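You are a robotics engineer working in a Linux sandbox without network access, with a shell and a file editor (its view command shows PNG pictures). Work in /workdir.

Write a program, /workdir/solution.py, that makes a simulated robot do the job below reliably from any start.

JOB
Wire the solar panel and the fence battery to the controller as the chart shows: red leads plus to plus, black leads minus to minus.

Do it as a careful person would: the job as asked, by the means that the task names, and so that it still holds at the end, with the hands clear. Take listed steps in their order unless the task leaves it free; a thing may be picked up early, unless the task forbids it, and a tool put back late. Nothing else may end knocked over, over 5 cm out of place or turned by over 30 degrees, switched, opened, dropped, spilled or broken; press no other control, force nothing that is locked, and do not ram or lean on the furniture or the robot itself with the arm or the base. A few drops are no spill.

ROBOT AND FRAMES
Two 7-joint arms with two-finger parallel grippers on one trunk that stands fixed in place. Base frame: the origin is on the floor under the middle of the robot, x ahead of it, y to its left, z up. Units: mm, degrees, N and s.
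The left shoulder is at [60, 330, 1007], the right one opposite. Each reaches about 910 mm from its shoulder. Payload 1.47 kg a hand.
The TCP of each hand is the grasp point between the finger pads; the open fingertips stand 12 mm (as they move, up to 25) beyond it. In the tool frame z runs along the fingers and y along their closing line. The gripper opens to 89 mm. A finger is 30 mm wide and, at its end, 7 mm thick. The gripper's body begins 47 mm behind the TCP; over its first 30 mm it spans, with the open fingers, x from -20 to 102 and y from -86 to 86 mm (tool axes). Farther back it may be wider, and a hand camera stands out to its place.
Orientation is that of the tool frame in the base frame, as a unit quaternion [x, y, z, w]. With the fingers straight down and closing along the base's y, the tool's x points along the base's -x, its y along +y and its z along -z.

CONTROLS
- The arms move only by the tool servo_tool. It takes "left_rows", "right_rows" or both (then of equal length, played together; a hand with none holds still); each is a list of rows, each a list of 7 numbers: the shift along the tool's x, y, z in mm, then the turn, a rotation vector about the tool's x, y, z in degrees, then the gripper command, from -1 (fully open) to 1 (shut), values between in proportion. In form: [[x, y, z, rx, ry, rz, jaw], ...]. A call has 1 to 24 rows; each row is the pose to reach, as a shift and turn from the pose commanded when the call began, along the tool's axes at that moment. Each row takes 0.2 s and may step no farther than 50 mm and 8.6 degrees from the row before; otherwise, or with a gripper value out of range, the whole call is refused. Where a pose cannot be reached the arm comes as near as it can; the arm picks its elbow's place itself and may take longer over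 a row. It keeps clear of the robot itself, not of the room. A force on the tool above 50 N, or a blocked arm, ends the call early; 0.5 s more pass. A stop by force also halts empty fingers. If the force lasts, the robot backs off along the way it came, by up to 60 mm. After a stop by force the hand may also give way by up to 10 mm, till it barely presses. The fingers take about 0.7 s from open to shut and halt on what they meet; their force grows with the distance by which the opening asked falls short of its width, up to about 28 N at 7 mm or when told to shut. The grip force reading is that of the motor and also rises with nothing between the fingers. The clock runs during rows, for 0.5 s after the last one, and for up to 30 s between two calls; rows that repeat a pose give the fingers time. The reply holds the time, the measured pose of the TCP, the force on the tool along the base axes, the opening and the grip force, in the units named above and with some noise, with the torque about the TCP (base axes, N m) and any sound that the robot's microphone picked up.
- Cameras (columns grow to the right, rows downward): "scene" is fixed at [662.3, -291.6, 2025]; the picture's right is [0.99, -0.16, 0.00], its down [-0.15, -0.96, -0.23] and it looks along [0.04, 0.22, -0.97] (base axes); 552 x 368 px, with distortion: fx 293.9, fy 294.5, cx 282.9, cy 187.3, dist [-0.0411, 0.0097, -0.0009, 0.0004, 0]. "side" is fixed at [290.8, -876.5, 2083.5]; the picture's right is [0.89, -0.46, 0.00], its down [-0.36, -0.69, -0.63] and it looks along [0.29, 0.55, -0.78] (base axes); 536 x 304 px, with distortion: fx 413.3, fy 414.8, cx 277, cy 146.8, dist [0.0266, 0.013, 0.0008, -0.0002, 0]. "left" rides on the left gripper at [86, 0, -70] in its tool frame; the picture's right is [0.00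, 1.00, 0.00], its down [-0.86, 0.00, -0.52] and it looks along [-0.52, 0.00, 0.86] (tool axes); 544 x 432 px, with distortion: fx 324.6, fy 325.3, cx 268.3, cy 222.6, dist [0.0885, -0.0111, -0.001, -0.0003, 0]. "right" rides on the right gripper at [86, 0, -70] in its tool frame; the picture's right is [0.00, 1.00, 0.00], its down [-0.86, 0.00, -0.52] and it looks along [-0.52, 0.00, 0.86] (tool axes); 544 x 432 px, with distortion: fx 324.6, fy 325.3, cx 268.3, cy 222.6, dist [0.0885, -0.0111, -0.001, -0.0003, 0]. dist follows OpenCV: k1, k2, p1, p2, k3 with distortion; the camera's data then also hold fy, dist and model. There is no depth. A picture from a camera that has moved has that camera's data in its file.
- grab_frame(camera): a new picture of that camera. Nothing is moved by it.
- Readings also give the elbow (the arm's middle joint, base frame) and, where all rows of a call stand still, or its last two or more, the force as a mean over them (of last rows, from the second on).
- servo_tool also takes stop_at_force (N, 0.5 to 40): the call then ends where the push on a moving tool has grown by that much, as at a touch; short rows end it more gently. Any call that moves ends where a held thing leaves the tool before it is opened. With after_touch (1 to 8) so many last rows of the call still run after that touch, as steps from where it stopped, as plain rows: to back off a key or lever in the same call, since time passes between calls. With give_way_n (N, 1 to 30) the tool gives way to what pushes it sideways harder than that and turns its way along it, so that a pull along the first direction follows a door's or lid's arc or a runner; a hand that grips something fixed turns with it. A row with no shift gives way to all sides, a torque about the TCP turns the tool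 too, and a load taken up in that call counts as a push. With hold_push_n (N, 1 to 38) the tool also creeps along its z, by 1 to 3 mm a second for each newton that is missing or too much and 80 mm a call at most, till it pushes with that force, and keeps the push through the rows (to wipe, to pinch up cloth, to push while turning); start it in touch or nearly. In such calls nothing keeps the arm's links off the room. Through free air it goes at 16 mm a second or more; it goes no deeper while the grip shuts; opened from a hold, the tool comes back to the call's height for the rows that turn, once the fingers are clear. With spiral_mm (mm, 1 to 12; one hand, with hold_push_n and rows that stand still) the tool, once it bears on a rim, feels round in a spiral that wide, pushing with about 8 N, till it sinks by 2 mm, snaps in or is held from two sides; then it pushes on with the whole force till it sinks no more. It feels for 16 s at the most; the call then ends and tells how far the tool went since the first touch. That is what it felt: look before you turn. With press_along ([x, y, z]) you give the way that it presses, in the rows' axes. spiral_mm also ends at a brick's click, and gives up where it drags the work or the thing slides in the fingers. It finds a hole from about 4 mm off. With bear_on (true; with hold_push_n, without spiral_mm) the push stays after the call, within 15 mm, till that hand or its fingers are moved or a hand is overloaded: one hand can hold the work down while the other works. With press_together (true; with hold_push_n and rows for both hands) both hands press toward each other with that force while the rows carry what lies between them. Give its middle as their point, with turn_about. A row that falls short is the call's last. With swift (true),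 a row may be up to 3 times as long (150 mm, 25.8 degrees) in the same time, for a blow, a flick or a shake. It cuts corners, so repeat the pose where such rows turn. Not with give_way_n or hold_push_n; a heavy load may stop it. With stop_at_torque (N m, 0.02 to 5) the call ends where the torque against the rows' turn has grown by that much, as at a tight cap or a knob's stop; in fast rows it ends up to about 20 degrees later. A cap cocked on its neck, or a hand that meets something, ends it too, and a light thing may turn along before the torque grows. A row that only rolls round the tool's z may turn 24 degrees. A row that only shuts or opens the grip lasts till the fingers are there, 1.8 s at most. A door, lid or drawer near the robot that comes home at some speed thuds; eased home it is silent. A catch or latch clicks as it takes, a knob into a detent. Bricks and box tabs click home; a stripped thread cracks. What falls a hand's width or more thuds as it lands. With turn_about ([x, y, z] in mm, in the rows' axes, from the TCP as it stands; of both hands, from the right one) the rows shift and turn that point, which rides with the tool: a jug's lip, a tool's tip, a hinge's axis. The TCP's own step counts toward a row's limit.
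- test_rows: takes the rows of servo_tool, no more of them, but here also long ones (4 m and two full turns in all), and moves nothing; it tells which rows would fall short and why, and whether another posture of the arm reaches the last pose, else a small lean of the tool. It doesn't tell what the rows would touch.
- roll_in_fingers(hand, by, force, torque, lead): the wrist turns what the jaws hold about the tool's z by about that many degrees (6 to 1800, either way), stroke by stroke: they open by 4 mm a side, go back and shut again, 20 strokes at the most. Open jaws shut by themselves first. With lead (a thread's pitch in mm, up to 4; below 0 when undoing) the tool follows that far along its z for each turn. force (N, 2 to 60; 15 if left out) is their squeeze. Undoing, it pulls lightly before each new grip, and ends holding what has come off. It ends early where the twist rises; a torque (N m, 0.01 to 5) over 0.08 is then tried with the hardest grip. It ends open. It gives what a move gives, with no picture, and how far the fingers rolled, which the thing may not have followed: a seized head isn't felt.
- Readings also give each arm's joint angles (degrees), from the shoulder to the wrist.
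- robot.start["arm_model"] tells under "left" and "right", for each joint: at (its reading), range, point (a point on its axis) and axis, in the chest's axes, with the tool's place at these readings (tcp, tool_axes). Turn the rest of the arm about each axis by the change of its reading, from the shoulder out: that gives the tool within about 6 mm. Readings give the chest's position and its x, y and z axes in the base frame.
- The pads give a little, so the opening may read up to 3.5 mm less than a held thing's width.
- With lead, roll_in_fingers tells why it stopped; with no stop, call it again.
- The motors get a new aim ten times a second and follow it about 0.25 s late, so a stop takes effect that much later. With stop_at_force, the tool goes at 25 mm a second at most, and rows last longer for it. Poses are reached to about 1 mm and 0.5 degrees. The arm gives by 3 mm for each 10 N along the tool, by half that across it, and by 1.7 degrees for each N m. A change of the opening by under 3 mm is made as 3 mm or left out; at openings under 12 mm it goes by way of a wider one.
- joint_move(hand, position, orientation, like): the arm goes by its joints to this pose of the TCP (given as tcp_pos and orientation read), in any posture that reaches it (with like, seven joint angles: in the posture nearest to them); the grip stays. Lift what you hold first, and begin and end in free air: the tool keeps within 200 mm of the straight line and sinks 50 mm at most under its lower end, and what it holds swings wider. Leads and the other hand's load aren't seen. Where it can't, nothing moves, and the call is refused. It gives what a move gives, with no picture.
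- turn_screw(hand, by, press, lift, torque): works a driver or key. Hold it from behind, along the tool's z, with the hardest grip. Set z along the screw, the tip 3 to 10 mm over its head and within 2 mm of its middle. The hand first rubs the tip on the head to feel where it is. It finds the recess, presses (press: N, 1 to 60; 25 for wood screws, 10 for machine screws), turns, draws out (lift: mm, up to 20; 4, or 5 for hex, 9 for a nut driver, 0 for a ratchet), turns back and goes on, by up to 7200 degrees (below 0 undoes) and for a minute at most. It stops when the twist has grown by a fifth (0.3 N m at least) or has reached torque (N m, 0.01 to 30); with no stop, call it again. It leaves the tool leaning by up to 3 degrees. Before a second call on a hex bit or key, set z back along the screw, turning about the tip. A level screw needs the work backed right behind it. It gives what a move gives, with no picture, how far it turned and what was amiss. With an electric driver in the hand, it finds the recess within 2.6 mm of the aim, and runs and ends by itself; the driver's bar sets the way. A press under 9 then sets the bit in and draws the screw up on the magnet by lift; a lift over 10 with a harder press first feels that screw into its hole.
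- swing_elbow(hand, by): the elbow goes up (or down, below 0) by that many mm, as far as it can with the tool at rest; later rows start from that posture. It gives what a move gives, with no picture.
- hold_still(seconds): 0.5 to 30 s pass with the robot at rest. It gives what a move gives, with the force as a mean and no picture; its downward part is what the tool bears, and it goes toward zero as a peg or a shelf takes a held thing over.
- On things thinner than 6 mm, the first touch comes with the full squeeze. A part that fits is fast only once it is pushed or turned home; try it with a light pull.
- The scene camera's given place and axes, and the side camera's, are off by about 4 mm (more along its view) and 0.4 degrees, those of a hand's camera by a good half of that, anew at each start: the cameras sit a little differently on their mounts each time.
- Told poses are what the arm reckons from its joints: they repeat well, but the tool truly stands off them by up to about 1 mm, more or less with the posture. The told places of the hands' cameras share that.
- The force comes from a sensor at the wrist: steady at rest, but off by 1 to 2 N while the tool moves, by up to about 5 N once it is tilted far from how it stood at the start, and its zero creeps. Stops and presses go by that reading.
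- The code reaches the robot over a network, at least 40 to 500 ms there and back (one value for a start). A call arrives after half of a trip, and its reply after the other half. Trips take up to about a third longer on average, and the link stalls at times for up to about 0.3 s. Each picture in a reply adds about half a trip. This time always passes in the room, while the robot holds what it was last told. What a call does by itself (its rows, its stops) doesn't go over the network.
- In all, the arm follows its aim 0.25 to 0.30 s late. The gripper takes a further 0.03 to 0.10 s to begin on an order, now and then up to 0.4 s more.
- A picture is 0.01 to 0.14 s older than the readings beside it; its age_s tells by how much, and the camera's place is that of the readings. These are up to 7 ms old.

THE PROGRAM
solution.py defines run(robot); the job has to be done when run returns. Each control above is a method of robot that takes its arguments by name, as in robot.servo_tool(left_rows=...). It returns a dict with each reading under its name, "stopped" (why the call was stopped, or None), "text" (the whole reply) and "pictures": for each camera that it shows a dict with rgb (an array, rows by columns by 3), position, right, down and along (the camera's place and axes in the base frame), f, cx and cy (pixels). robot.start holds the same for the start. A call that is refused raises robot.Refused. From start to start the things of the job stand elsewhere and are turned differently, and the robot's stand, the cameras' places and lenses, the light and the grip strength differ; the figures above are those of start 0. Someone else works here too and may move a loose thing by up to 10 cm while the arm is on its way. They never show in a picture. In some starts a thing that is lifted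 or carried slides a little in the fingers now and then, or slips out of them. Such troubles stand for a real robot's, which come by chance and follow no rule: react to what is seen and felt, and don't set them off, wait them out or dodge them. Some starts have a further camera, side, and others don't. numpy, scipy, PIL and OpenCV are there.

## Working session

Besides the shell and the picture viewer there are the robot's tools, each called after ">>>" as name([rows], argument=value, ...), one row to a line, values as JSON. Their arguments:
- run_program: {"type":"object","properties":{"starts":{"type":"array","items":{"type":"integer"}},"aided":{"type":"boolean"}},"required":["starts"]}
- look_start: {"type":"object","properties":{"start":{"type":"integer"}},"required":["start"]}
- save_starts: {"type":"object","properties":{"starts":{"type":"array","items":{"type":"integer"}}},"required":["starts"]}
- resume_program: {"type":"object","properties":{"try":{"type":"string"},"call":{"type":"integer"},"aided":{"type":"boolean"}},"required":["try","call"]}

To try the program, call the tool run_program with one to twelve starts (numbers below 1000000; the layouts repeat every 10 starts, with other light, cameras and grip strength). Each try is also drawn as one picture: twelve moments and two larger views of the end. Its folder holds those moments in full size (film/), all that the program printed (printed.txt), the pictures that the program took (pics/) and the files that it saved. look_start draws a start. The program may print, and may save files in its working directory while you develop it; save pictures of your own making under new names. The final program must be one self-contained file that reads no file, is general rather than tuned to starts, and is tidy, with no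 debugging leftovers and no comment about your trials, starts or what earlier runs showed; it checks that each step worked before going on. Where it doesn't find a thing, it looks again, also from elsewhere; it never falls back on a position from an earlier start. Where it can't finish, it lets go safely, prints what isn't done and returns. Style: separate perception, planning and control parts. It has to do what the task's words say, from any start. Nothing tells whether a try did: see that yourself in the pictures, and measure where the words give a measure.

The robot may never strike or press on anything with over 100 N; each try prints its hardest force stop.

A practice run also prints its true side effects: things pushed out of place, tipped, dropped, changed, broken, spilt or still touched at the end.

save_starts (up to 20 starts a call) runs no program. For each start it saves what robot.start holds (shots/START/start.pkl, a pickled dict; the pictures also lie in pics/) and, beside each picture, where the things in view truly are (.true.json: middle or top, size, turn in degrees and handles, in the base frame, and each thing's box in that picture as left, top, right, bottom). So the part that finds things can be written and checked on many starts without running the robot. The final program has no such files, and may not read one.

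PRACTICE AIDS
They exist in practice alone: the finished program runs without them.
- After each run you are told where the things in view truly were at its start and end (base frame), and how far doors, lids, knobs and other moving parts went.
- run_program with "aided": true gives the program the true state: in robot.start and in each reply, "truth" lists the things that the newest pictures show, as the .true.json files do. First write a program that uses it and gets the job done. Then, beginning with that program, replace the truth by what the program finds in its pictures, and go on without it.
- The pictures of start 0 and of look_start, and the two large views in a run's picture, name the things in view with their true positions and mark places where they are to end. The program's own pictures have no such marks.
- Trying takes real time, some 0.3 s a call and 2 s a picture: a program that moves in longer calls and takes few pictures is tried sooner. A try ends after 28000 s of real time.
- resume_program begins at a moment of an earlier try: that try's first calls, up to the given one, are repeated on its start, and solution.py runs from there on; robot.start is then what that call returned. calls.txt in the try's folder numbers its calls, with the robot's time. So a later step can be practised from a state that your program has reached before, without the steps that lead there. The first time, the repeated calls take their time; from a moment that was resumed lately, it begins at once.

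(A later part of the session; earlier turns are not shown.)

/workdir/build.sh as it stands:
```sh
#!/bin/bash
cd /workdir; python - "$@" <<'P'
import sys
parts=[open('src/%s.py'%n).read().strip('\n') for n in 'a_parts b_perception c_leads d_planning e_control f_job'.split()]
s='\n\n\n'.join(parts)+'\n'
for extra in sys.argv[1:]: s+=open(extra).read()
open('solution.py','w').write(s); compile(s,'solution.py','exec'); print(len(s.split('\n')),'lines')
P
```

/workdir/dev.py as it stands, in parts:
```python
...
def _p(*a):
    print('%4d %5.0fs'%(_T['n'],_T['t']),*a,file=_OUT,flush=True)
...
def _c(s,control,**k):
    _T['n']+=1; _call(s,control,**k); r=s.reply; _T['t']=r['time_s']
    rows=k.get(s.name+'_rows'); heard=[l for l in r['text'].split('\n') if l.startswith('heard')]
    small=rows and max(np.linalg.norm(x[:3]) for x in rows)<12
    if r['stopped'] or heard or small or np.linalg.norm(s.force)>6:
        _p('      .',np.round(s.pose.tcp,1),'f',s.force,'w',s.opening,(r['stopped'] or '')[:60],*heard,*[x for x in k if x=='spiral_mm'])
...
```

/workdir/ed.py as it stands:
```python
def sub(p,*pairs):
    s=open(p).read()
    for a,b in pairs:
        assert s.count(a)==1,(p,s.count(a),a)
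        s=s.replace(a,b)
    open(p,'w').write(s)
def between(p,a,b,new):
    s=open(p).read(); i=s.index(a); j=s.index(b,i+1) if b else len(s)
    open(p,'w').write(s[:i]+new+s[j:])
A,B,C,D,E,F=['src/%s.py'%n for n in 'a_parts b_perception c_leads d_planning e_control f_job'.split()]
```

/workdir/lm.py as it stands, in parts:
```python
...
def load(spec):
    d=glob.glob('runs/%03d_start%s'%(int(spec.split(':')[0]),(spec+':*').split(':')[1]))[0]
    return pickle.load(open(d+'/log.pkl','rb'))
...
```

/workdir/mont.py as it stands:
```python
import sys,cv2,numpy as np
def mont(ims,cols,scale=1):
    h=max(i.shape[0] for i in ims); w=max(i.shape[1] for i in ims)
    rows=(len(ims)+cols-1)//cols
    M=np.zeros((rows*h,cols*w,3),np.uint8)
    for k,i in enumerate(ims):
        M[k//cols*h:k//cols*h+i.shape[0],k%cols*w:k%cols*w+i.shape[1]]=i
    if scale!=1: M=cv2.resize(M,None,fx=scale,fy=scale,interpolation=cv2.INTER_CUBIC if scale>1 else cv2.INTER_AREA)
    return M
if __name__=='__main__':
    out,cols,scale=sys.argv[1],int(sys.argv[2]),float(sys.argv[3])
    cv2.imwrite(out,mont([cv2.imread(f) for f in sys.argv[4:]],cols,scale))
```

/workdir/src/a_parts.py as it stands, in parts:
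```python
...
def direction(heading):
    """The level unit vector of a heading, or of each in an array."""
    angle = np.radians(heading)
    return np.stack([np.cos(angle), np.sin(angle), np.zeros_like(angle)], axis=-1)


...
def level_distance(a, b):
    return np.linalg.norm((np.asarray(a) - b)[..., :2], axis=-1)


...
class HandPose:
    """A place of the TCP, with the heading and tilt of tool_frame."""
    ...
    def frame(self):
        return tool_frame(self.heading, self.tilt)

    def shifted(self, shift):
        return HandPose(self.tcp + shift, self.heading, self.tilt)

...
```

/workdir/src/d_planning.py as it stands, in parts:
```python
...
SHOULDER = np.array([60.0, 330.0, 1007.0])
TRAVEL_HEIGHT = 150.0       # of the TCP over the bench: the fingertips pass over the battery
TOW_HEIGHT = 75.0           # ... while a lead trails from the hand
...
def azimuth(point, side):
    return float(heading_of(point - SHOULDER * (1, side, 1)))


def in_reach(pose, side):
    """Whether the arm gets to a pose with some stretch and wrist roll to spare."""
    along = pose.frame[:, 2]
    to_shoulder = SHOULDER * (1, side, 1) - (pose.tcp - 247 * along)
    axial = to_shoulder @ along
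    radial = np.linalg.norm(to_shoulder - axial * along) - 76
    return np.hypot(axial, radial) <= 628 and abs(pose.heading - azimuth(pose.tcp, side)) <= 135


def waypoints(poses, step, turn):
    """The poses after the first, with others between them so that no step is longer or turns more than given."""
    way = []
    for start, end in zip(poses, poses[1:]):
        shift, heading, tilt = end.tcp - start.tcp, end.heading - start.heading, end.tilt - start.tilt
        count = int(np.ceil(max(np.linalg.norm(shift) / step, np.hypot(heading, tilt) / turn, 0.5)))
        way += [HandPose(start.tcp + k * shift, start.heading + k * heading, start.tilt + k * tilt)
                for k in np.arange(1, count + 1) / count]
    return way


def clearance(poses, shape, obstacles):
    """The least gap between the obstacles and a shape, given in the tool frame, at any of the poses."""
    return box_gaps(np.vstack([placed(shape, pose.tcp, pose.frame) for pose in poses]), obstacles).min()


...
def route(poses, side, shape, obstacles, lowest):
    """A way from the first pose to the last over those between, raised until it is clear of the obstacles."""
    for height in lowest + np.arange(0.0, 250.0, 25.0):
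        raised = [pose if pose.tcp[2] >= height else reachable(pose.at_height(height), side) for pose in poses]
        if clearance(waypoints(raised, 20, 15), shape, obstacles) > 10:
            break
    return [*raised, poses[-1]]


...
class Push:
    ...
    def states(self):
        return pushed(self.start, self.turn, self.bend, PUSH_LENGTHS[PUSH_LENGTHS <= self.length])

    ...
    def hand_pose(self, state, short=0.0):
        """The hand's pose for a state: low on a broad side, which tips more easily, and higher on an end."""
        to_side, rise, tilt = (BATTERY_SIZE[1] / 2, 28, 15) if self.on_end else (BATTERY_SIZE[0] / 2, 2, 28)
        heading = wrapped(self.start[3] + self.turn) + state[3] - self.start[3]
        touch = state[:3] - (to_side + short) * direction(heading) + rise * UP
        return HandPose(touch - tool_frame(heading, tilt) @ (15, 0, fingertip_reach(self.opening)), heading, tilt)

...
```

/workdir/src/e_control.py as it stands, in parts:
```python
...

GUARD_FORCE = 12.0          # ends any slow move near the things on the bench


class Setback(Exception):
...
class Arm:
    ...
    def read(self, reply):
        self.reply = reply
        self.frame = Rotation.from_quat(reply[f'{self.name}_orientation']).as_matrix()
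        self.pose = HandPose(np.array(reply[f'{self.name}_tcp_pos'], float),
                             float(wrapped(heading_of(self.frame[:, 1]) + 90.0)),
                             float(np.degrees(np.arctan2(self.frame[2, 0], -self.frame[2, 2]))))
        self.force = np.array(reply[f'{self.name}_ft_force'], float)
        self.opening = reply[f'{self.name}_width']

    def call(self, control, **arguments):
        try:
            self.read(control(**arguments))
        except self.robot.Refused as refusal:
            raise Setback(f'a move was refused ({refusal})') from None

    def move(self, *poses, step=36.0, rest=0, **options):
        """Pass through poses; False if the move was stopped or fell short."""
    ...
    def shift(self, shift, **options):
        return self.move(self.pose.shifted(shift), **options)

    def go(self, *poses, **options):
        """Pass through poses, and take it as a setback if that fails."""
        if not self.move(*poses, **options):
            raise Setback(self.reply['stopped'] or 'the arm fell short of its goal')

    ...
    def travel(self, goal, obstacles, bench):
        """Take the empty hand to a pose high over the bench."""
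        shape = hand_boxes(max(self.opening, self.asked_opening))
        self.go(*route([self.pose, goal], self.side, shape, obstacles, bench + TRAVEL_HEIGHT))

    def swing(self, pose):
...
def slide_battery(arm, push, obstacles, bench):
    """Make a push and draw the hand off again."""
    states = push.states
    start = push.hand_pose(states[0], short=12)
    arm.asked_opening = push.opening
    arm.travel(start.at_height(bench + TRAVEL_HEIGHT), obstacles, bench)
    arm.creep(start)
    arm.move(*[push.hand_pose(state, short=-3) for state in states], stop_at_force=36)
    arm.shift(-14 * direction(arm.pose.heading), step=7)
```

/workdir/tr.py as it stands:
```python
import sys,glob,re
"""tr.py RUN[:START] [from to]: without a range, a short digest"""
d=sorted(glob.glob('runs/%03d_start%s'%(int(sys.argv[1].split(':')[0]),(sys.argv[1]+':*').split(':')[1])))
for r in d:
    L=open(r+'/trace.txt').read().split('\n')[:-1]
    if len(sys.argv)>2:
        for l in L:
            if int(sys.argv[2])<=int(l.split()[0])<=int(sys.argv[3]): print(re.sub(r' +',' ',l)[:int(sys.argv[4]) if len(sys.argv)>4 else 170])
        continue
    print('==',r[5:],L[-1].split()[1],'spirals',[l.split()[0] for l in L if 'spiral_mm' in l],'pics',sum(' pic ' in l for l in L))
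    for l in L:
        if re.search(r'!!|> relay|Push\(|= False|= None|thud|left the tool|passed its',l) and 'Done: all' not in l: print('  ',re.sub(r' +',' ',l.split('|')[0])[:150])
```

```bash
cd /workdir && cat > /tmp/e2.py <<'E'
exec(open('ed.py').read())
sub(D,("""    return np.hypot(axial, radial) <= 628 and abs(pose.heading - azimuth(pose.tcp, side)) <= 135
""","""    return np.hypot(axial, radial) <= 628 and -145 <= side * (pose.heading - azimuth(pose.tcp, side)) <= 120


def elbow_correction(elbow, pose, side):
    \"\"\"How far the elbow has to rise to stand at ELBOW_OUT from the top of its circle.\"\"\"
    shoulder = SHOULDER * (1, side, 1)
    axis = pose.tcp - HAND_LENGTH * pose.frame[:, 2] - shoulder
    axis /= np.linalg.norm(axis)
    radial = elbow - shoulder - ((elbow - shoulder) @ axis) * axis
    return float(np.linalg.norm(radial) * np.cos(np.radians(ELBOW_OUT)) * np.hypot(*axis[:2]) - radial[2])
"""),
("(pose.tcp - 247 * along)","(pose.tcp - HAND_LENGTH * along)"),
("TRAVEL_HEIGHT = 150.0 ","HAND_LENGTH = 247.0         # from the wrist to the TCP\nELBOW_OUT = 62.0            # with the elbow swung out this far, the wrist stays bent in all working poses\nTRAVEL_HEIGHT = 150.0 "),
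("count = int(np.ceil(max(np.linalg.norm(shift) / step, np.hypot(heading, tilt) / turn, 0.5)))\n        way += [HandPose(start.tcp + k * shift, start.heading + k * heading, start.tilt + k * tilt)\n                for k in np.arange(1, count + 1) / count]",
 "count = int(np.ceil(max(np.linalg.norm(shift) / step, np.hypot(heading, tilt) / turn)))\n        way += [HandPose(start.tcp + k * shift, start.heading + k * heading, start.tilt + k * tilt)\n                for k in np.linspace(0, 1, count + 1)[1:]]"),
("        if clearance(waypoints(raised, 20, 15), shape, obstacles) > 10:","        if clearance([raised[0], *waypoints(raised, 20, 15)], shape, obstacles) > 10:"),
)
sub(E,("""        self.opening = reply[f'{self.name}_width']
""","""        self.elbow = np.array(reply[f'{self.name}_elbow'], float)
        self.opening = reply[f'{self.name}_width']
"""),
("""        \"\"\"Take the empty hand to a pose high over the bench.\"\"\"
""","""        \"\"\"Take the empty hand to a pose over the bench, in legs after each of which the elbow is set back.\"\"\"
"""),
("""        self.go(*route([self.pose, goal], self.side, shape, obstacles, bench + TRAVEL_HEIGHT))
""","""        for leg in waypoints([self.pose, *route([self.pose, goal], self.side, shape, obstacles, bench + TRAVEL_HEIGHT)],
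                             200, 40):
            self.go(leg)
            correction = elbow_correction(self.elbow, self.pose, self.side)
            if abs(correction) > 25:
                self.call(self.robot.swing_elbow, hand=self.name, by=correction)
"""),
("""    arm.move(*[push.hand_pose(state, short=-3) for state in states], stop_at_force=36)
    arm.shift(-14 * direction(arm.pose.heading), step=7)
""","""    end = push.hand_pose(states[-1])
    arm.move(*[push.hand_pose(state) for state in states], stop_at_force=PUSH_FORCE)
    for _ in range(3):      # the arm gives under the load, so the hand lags
        if arm.reply['stopped'] or level_distance(arm.pose.tcp, end.tcp) < 3 or np.linalg.norm(arm.force) > PUSH_FORCE:
            break
        arm.move(end, step=5, stop_at_force=PUSH_FORCE - 10)
    back = arm.pose.shifted(-12 * direction(arm.pose.heading))
    for _ in range(3):
        if level_distance(arm.pose.tcp, back.tcp) > 3:
            arm.move(back, step=7)
"""),
("GUARD_FORCE = 12.0          # ends any slow move near the things on the bench\n","GUARD_FORCE = 12.0          # ends any slow move near the things on the bench\nPUSH_FORCE = 36.0           # more than it takes to slide the battery\n"),
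)
sub('dev.py',("    if r['stopped'] or heard or small","    if 'by' in k: _p('      elbow by %.0f'%k['by'],'left %.0f'%elbow_correction(s.elbow,s.pose,s.side),'q',np.round(r[s.name+'_joint angles']).astype(int),np.round(s.pose.tcp,1))\n    if r['stopped'] or heard or small"))
E
python /tmp/e2.py && ./build.sh dev.py
```

```text
1529 lines
```

>>> run_program(starts=[0,2], aided=true)

```text
start 0: the program ran to its end; ended at 489 s after 286 calls; force stops 0; side effects: none; picture: runs/019_start0/film.png
truly, at the start (base frame, mm): red lead middle [551.0, 420.0, 743.0]; red plug middle [646.0, 479.0, 747.0], turned -73.0 degrees; red plug middle [662.0, 427.0, 747.0], turned -73.0 degrees; black lead middle [586.0, 305.0, 743.0]; black plug middle [670.0, 377.0, 747.0], turned -63.0 degrees; black plug middle [695.0, 329.0, 747.0], turned -63.0 degrees; red lead middle [568.0, -335.0, 743.0]; red plug middle [676.0, -307.0, 747.0], turned -89.0 degrees; red plug middle [677.0, -361.0, 747.0], turned -89.0 degrees; black lead middle [718.0, -381.0, 743.0]; black plug middle [784.0, -286.0, 747.0], turned -69.0 degrees; black plug middle [803.0, -336.0, 747.0], turned -69.0 degrees; fence battery middle [653.0, -105.0, 793.0], turned -68.0 degrees
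truly, at the end (base frame, mm): red lead middle [551.0, 420.0, 743.0]; red plug middle [646.0, 479.0, 747.0], turned -73.0 degrees; red plug middle [662.0, 427.0, 747.0], turned -73.0 degrees; black lead middle [586.0, 305.0, 743.0]; black plug middle [670.0, 377.0, 747.0], turned -63.0 degrees; black plug middle [695.0, 329.0, 747.0], turned -63.0 degrees; red lead middle [580.0, -59.0, 760.0]; red plug middle [687.0, 10.0, 778.0], turned -90.0 degrees; red plug middle [661.0, -166.0, 777.0], turned -84.0 degrees; black lead middle [594.0, -100.0, 766.0]; black plug middle [667.0, -204.0, 750.0], turned 121.0 degrees; black plug middle [687.0, -35.0, 778.0], turned -90.0 degrees; fence battery middle [724.0, -182.0, 793.0], turned -84.0 degrees; wiring chart middle [1049.0, -153.0, 873.0], turned -78.0 degrees
Setback at the battery's minus socket: stopped in row 2 (right hand): the force on the tool changed by as much as was asked; the commanded pose now lies on the row's line, as far along as the tool got
Setback at the battery's minus socket: stopped in row 3 (right hand): the force on the tool changed by as much as was asked; the commanded pose now lies on the row's line, as far along as the tool got
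Setback at the battery's minus socket: stopped in row 2 (right hand): the force on the tool changed by as much as was asked; the commanded pose now lies on the row's line, as far along as the tool got
Setback at the battery's minus socket: stopped in row 2 (right hand): the force on the tool changed by as much as was asked; the commanded pose now lies on the row's line, as far along as the tool got
Setback at the battery's minus socket: the fingers came down on something
too many setbacks
time 489.3 calls 286

start 2: the program ran to its end; ended at 632 s after 341 calls; force stops 0; side effects: none; picture: runs/019_start2/film.png
truly, at the start (base frame, mm): red lead middle [598.0, 600.0, 743.0]; red plug middle [708.0, 582.0, 747.0], turned -113.0 degrees; red plug middle [687.0, 532.0, 747.0], turned -113.0 degrees; black lead middle [576.0, 284.0, 743.0]; black plug middle [648.0, 369.0, 747.0], turned -54.0 degrees; black plug middle [679.0, 325.0, 747.0], turned -54.0 degrees; red lead middle [788.0, -142.0, 743.0]; red plug middle [890.0, -188.0, 747.0], turned -128.0 degrees; red plug middle [855.0, -229.0, 747.0], turned -128.0 degrees; black lead middle [694.0, -511.0, 743.0]; black plug middle [764.0, -425.0, 747.0], turned -53.0 degrees; black plug middle [797.0, -468.0, 747.0], turned -53.0 degrees; fence battery middle [624.0, -88.0, 793.0], turned -70.0 degrees
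truly, at the end (base frame, mm): red lead middle [583.0, 190.0, 761.0]; red plug middle [685.0, 266.0, 778.0], turned -90.0 degrees; red plug middle [686.0, 115.0, 778.0], turned -90.0 degrees; black lead middle [585.0, 145.0, 759.0]; black plug middle [687.0, 220.0, 778.0], turned -90.0 degrees; black plug middle [686.0, 69.0, 778.0], turned -90.0 degrees; red lead middle [575.0, -71.0, 760.0]; red plug middle [687.0, 10.0, 778.0], turned -90.0 degrees; red plug middle [661.0, -159.0, 778.0], turned -89.0 degrees; black lead middle [574.0, -115.0, 761.0]; black plug middle [686.0, -35.0, 778.0], turned -90.0 degrees; black plug middle [662.0, -204.0, 778.0], turned -88.0 degrees
Done: all eight plugs are seated.
time 631.7 calls 341
```

```bash
cd /workdir && python tr.py 19:0 14 290 210 | grep -E 'elbow|!!|>|battery_pushes|take =|cord_grasp|laying|find_leads =|stopped' | cut -c1-200 | awk '!/elbow/ || ++n<14' | tail -75
```

```text
 127 230s elbow by -30 left 4 q [ -78 63 97 147 -132 57 92] [ 560. -198.7 929. ]
 128 230s battery_pushes = [] 
 128 230s > connect the controller's battery minus socket 0
 130 232s find_leads = {black:L(P([ 800.1 -335.7 749.2] 22 s0.86) P([ 781.5 -285.9 749.2] 22 s0.77) s1.47)} | r[646, 479, 747]/17 r[662, 427, 747]/17 b[670, 377, 747]/27 b[695, 329, 747]/27 r[687, 10,
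 132 235s elbow by 45 left 8 q [-79 59 92 116 -78 49 32] [ 656.5 -352.9 953.2]
 134 238s elbow by 41 left 3 q [-56 62 71 92 -66 39 7] [ 760.9 -350.5 892.7]
 136 239s > take G(H([ 789. -340. 772.] 20 20) 36) 742.1
 140 250s . [ 788.9 -340.8 768.2] f [-0.1 -0.3 0.6] w 35.7 stopped in row 13 (right hand): the force on the tool change
 142 252s take = -2.5 
 144 277s > insert S([699.8 -37.9 780.2] -0.6) 20 -2.5
 162 305s battery_pushes = [] 
 162 305s > connect the battery's minus socket 1
 164 308s elbow by -30 left -8 q [-76 58 115 131 -80 71 67] [ 543.1 -203.4 1016. ]
 167 312s elbow by 43 left 5 q [-99 61 115 133 -76 62 46] [ 552.9 -352.4 1016.6]
 168 312s find_leads = {black:L(P([ 667.7 -219.1 749.2] -56 s0.81) s1.42)} | r[646, 479, 747]/17 r[662, 427, 747]/17 b[670, 377, 747]/27 b[695, 329, 747]/27 r[687, 10, 778]/0~91 r[662, -166, 778]/5 b[
 168 312s > relay black {black:L(P([ 667.7 -219.1 749.2] -56 s0.81) s1.42)} 1
 168 312s cord_grasp = [G(H([ 611. -156. 773.] -42 35) 26), 7] 
 168 312s laying_place = [ 634.2 -253.9 742.2] 
 168 312s > take G(H([ 611. -156. 773.] -42 35) 26) 742.1
 170 316s elbow by -65 left -4 q [-70 58 104 128 -92 77 87] [ 582. -255.1 954.6]
 173 327s . [ 611.6 -155. 769.1] f [ 0.3 -0.5 0.5] w 25.5 stopped in row 13 (right hand): the force on the tool change
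 175 329s take = -3.3 
 176 331s . [ 611.5 -155.6 791. ] f [-1.7 -0.2 -7.7] w 3.7 stopped in row 2 (right hand): the force on the tool changed
 176 331s !! Setback at the battery's minus socket: stopped in row 2 (right hand): the force on the tool changed by as much as was asked; the commanded pose now lies on the row's line, as far along as
 176 331s > recover
 179 336s > check_sockets -1
 189 347s battery_pushes = [] 
 189 347s > connect the battery's minus socket 2
 195 353s find_leads = {black:L(P([ 667.3 -214.1 749.2] -53 s0.82) s1.21)} | r[646, 479, 747]/17 r[662, 427, 747]/17 b[670, 377, 747]/27 b[695, 329, 747]/27 r[687, 10, 778]/0~91 r[661, -166, 778]/6~89
 195 353s > relay black {black:L(P([ 667.3 -214.1 749.2] -53 s0.82) s1.21)} 2
 195 353s cord_grasp = [G(H([ 616. -146. 773.] -49 35) 26), 7] 
 195 353s laying_place = [ 633.9 -298.9 742.2] 
 195 353s > take G(H([ 616. -146. 773.] -49 35) 26) 742.1
 200 366s . [ 615.5 -145.6 769.1] f [ 0.4 -0.8 0.5] w 25.8 stopped in row 13 (right hand): the force on the tool change
 202 368s take = -3.3 
 203 371s . [ 615.5 -147.6 792.9] f [-2. -1.9 -6.5] w 3.7 stopped in row 3 (right hand): the force on the tool changed
 203 371s !! Setback at the battery's minus socket: stopped in row 3 (right hand): the force on the tool changed by as much as was asked; the commanded pose now lies on the row's line, as far along as
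 203 371s > recover
 206 375s > check_sockets -1
 215 384s battery_pushes = [] 
 215 384s > connect the battery's minus socket 3
 221 391s find_leads = {black:L(P([ 666.7 -208.3 749.2] -54 s0.80) s1.21)} | r[646, 479, 747]/17 r[662, 427, 747]/17 b[670, 377, 747]/27 b[695, 329, 747]/27 r[687, 10, 778]/0~91 r[661, -166, 777]/6~92
 221 391s > relay black {black:L(P([ 666.7 -208.3 749.2] -54 s0.80) s1.21)} 3
 221 391s cord_grasp = [G(H([ 622. -146. 773.] -48 35) 26), 6] 
 221 391s laying_place = [ 633.6 -298.6 742.2] 
 221 391s > take G(H([ 622. -146. 773.] -48 35) 26) 742.1
 226 404s . [ 621.7 -145.4 769.1] f [-0.3 -0.7 0.8] w 25.8 stopped in row 13 (right hand): the force on the tool change
 228 406s take = -3.4 
 229 408s . [ 619.4 -149.2 784.2] f [-0.9 -2. -5. ] w 3.7 stopped in row 2 (right hand): the force on the tool changed
 229 408s !! Setback at the battery's minus socket: stopped in row 2 (right hand): the force on the tool changed by as much as was asked; the commanded pose now lies on the row's line, as far along as
 229 408s > recover
 232 412s > check_sockets -1
 242 422s battery_pushes = [] 
 242 422s > connect the battery's minus socket 4
 254 437s find_leads = {black:L(P([ 667.3 -207.5 749.2] -58 s0.77) s1.28)} | r[646, 479, 747]/17 r[662, 427, 747]/17 b[670, 377, 747]/27 b[695, 329, 747]/27 r[687, 10, 778]/0~91 r[661, -166, 778]/5~89
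 254 437s > relay black {black:L(P([ 667.3 -207.5 749.2] -58 s0.77) s1.28)} 4
 254 437s cord_grasp = [G(H([ 621. -145. 773.] -47 35) 26), 6] 
 254 437s laying_place = [ 633.5 -298.7 742.2] 
 254 437s > take G(H([ 621. -145. 773.] -47 35) 26) 742.1
 259 450s . [ 620.8 -145. 768.9] f [-0.3 -0.7 0.6] w 25.5 stopped in row 13 (right hand): the force on the tool change
 261 452s take = -2.9 
 262 454s . [ 619.3 -146.5 787.3] f [-3.5 -2.8 -5.9] w 3.7 stopped in row 2 (right hand): the force on the tool changed
 262 454s !! Setback at the battery's minus socket: stopped in row 2 (right hand): the force on the tool changed by as much as was asked; the commanded pose now lies on the row's line, as far along as
 262 454s > recover
 265 458s > check_sockets -1
 275 469s battery_pushes = [] 
 275 469s > connect the battery's minus socket 5
 280 474s find_leads = {black:L(P([ 666.5 -201.3 749.2] -57 s0.79) s1.27)} | r[646, 479, 747]/17 r[662, 427, 747]/17 b[670, 377, 747]/27 b[695, 329, 747]/27 r[687, 10, 778]/0~91 r[661, -166, 778]/6 b[
 280 474s > relay black {black:L(P([ 666.5 -201.3 749.2] -57 s0.79) s1.27)} 5
 280 474s cord_grasp = [G(H([ 620. -139. 773.] -43 35) 26), 6] 
 280 474s laying_place = [ 633.6 -298.7 742.2] 
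 280 474s > take G(H([ 620. -139. 773.] -43 35) 26) 742.1
 285 487s . [ 621.8 -138.5 784.4] f [ 0.5 -0.4 4. ] w 26.5 stopped in row 8 (right hand): the force on the tool changed
 285 487s !! Setback at the battery's minus socket: the fingers came down on something
 285 487s > recover
```

View /workdir/runs/019_start0/film.png

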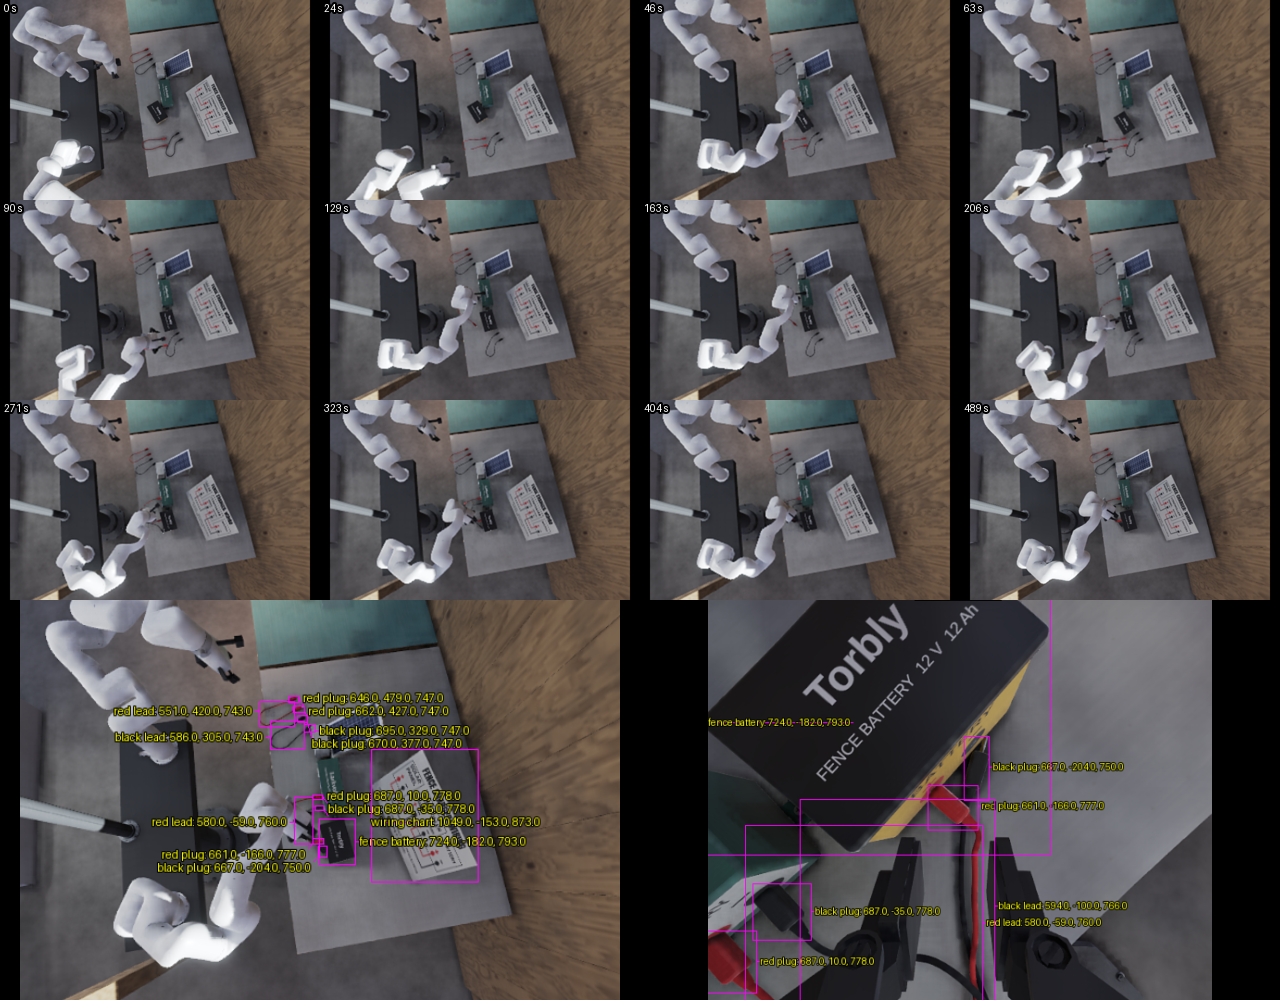

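```bash
cd /workdir && python tr.py 19:0 100 200 150 | grep -E 'pic|>' ; cat lm.py
```

```text
 103 186s pic 18 hover H([ 580. -164. 888.] -25 33) q [-48 61 92 123 -97 83 103]
 103 186s > take G(H([ 607. -169. 773.] -54 30) 36) 742.1
 110 204s > insert S([ 674.6 -164.4 780.2] 5.6) 30 -3.0
 111 204s pic 19 insert H([ 599. -171. 815.] 6 42) q [ -57 64 78 131 -125 53 88]
 128 230s pic 20 find_battery H([ 560. -199. 929.] 5 58) q [ -78 63 97 147 -132 57 92]
 128 230s > connect the controller's battery minus socket 0
 130 232s pic 21 find_leads H([ 552. -353. 1016.] 0 33) q [-98 64 115 133 -78 65 46]
 136 239s pic 22 hover H([ 761. -352. 888.] 22 33) q [-56 62 71 92 -66 39 7]
 136 239s > take G(H([ 789. -340. 772.] 20 20) 36) 742.1
 144 277s > insert S([699.8 -37.9 780.2] -0.6) 20 -2.5
 145 277s pic 23 insert H([623. -36. 816.] -0 42) q [ -13 43 51 111 -104 43 106]
 162 305s pic 24 find_battery H([ 559. -199. 929.] 6 58) q [ -79 57 97 146 -132 52 96]
 162 305s > connect the battery's minus socket 1
 165 308s pic 25 find_leads H([ 543. -203. 1016.] 0 33) q [-76 58 115 131 -80 71 67]
 168 312s pic 26 find_leads H([ 553. -352. 1017.] -0 33) q [-99 61 115 133 -76 62 46]
 168 312s > relay black {black:L(P([ 667.7 -219.1 749.2] -56 s0.81) s1.42)} 1
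 168 312s > take G(H([ 611. -156. 773.] -42 35) 26) 742.1
 176 331s > recover
 179 336s > check_sockets -1
 183 340s pic 27 check_sockets H([611. -38. 898.] -0 48) q [ -34 61 84 118 -116 71 97]
 185 342s pic 28 check_sockets H([ 586. -173. 900.] 6 48) q [ -66 61 91 137 -121 55 86]
 189 347s pic 29 find_battery H([ 561. -199. 929.] 6 58) q [ -79 56 97 146 -132 51 96]
 189 347s > connect the battery's minus socket 2
 192 349s pic 30 find_leads H([ 542. -202. 1016.] -0 33) q [-74 61 116 131 -82 74 68]
 195 353s pic 31 find_leads H([ 554. -354. 1017.] -0 33) q [-99 61 115 133 -75 62 46]
 195 353s > relay black {black:L(P([ 667.3 -214.1 749.2] -53 s0.82) s1.21)} 2
 195 353s > take G(H([ 616. -146. 773.] -49 35) 26) 742.1
import sys,glob,pickle,cv2,numpy as np
from mont import mont
"""lm.py RUN:START pics(comma or a-b) cols scale"""
def load(spec):
    d=glob.glob('runs/%03d_start%s'%(int(spec.split(':')[0]),(spec+':*').split(':')[1]))[0]
    return pickle.load(open(d+'/log.pkl','rb'))
if __name__=='__main__':
    L=load(sys.argv[1]); ids=[]
    for p in sys.argv[2].split(','):
        a,_,b=p.partition('-'); ids+=range(int(a),int(b or a)+1)
    ims=[]
    for i in ids:
        im=cv2.cvtColor(L[i-1]['pic']['rgb'],cv2.COLOR_RGB2BGR); cv2.putText(im,'%d %s'%(i,L[i-1]['tag']),(5,im.shape[0]-8),0,0.7,(0,255,255),2); ims.append(im)
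    cv2.imwrite('view/a.png',mont(ims,int(sys.argv[3]),float(sys.argv[4])))
```

```bash
cd /workdir && python lm.py 19:0 21,23,24,25,27,28 3 1.0
```

```text
(no output)
```

View /workdir/view/a.png

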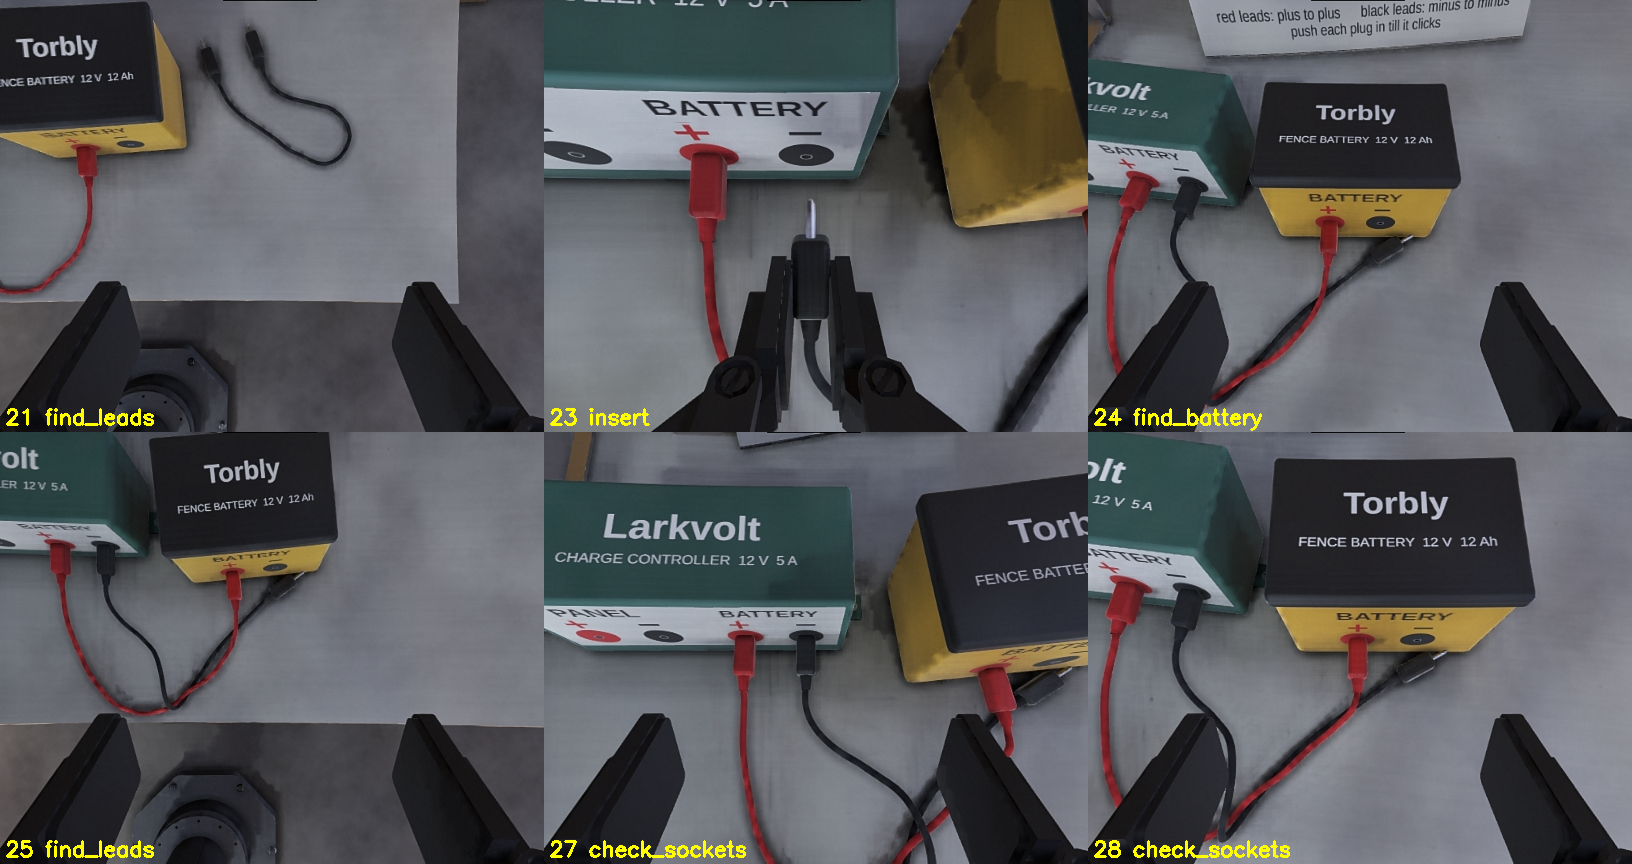

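```bash
cd /workdir && cat layouts.py | head -50; python - <<'E'
import json,glob
for s in range(10):
    T={}
    for f in glob.glob(f'shots/{s}/pics/*scene*.true.json')+glob.glob(f'shots/{s}/*scene*.true.json'):
        d=json.load(open(f)); d=d if isinstance(d,list) else d.get('things',d)
        print(s,' '.join('%s(%d,%d)/%d'%(t['name'][0] if 'plug' in t['name'] else 'BAT',t['centre'][0],t['centre'][1],(t['yaw']+90+180)%360-180) for t in d if 'lead' not in t['name'] and ('plug' in t['name'] or 'battery' in t['name'])))
E
```

```text
import json,glob,pickle
exec(open('src/a_parts.py').read())
def truth(k):
    out={}
    for f in sum([glob.glob('shots/%d/pics/*.true.json'%(k+10*j)) for j in range(4)],[]):
        for t in json.load(open(f))['things']:
            out[(t['name'],tuple(np.round(np.array(t['centre'])/25)))]=t
    res=[]
    for t in out.values():
        if not any(t['name']==r['name'] and np.linalg.norm(np.array(t['centre'])-r['centre'])<20 for r in res): res.append(t)
    return res
class Canvas:
    def __init__(s,sc=0.6):
        s.sc=sc; s.im=np.full((int(560*sc),int(1250*sc),3),255,np.uint8); s.line([[520,-560],[520,650]],(180,180,180))
    def px(s,P): 
        P=np.array(P,float); return np.stack([(660-P[...,1])*s.sc,(1000-P[...,0])*s.sc],-1).round().astype(np.int32)
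    def line(s,P,c,t=1,closed=False): cv2.polylines(s.im,[s.px(P)],closed,c,t,cv2.LINE_AA)
    def boxes(s,B,c,t=1):
        for o in corners(B): cv2.polylines(s.im,[cv2.convexHull(s.px(o))],True,c,t,cv2.LINE_AA)
    def text(s,t): cv2.putText(s.im,t,(5,20),0,0.6,(0,0,0),1,cv2.LINE_AA)
if __name__=='__main__':
    from mont import mont
    ims=[]
    for k in range(10):
        c=Canvas(); c.text(str(k))
        for d in (Device('controller',np.array([700,40,778.]),0),Device('panel',np.array([700,243,778.]),0)): c.boxes(d.boxes,(0,120,0))
        for t in truth(k):
            col=(0,0,255) if 'red' in t['name'] else (0,0,0)
            if 'batt' in t['name']:
                h=t['yaw']+90; c.boxes(Device('battery',np.array([*t['centre'][:2],778])-47.5*direction(h),h).boxes,(0,150,200),2)
            elif 'plug' in t['name']: c.boxes(Plug(np.array(t['centre']),t['yaw']+90).boxes,col)
            else: c.line(t['corners'],col,1,True)
        ims.append(c.im)
    cv2.imwrite('view/a.png',mont(ims,2))
0 r(646,479)/17 r(662,427)/17 b(670,377)/27 b(695,329)/27 r(676,-307)/1 r(677,-361)/1 b(784,-286)/21 b(803,-336)/21 BAT(653,-105)/22
1 r(881,474)/-20 r(863,423)/-20 b(641,377)/12 b(652,324)/12 r(726,-301)/-16 r(712,-353)/-16 b(775,-414)/-18 b(759,-465)/-18 BAT(749,-187)/-11
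2 r(708,582)/-23 r(687,532)/-23 b(648,369)/36 b(679,325)/36 r(890,-188)/-38 r(855,-229)/-38 b(764,-425)/37 b(797,-468)/37 BAT(624,-88)/20
3 r(715,558)/-20 r(697,507)/-20 b(641,361)/2 b(643,307)/2 r(853,-237)/16 r(868,-289)/17 b(673,-395)/-10 b(664,-448)/-10 BAT(705,-190)/-31
4 r(821,549)/5 r(825,495)/5 b(643,365)/14 b(656,312)/14 r(708,-294)/9 r(716,-347)/9 b(648,-418)/29 b(674,-466)/29 BAT(618,-66)/36
5 r(842,485)/27 r(867,437)/27 b(689,451)/-14 b(675,399)/-14 r(669,-285)/-21 r(649,-335)/-21 b(772,-434)/-20 b(753,-485)/-20
6 r(741,544)/33 r(771,499)/33 b(703,415)/-15 b(690,359)/-16 r(777,-296)/-6 r(772,-350)/-6 b(842,-452)/18 b(859,-503)/18 BAT(774,-178)/-1
7 r(674,562)/21 r(688,520)/22 b(756,466)/-1 b(755,412)/-1 r(759,-283)/22 r(779,-334)/22 b(904,-306)/-17 b(888,-358)/-17
8 r(745,562)/19 r(762,510)/19 b(728,388)/-112 b(688,356)/-75 r(772,-291)/-12 r(760,-343)/-12 b(714,-424)/-16 b(700,-476)/-16 BAT(699,-171)/-27
9 r(725,570)/-6 r(719,516)/-6 b(710,409)/27 b(734,361)/27 r(635,-208)/24 r(657,-257)/24 b(881,-403)/18 b(897,-454)/18
```

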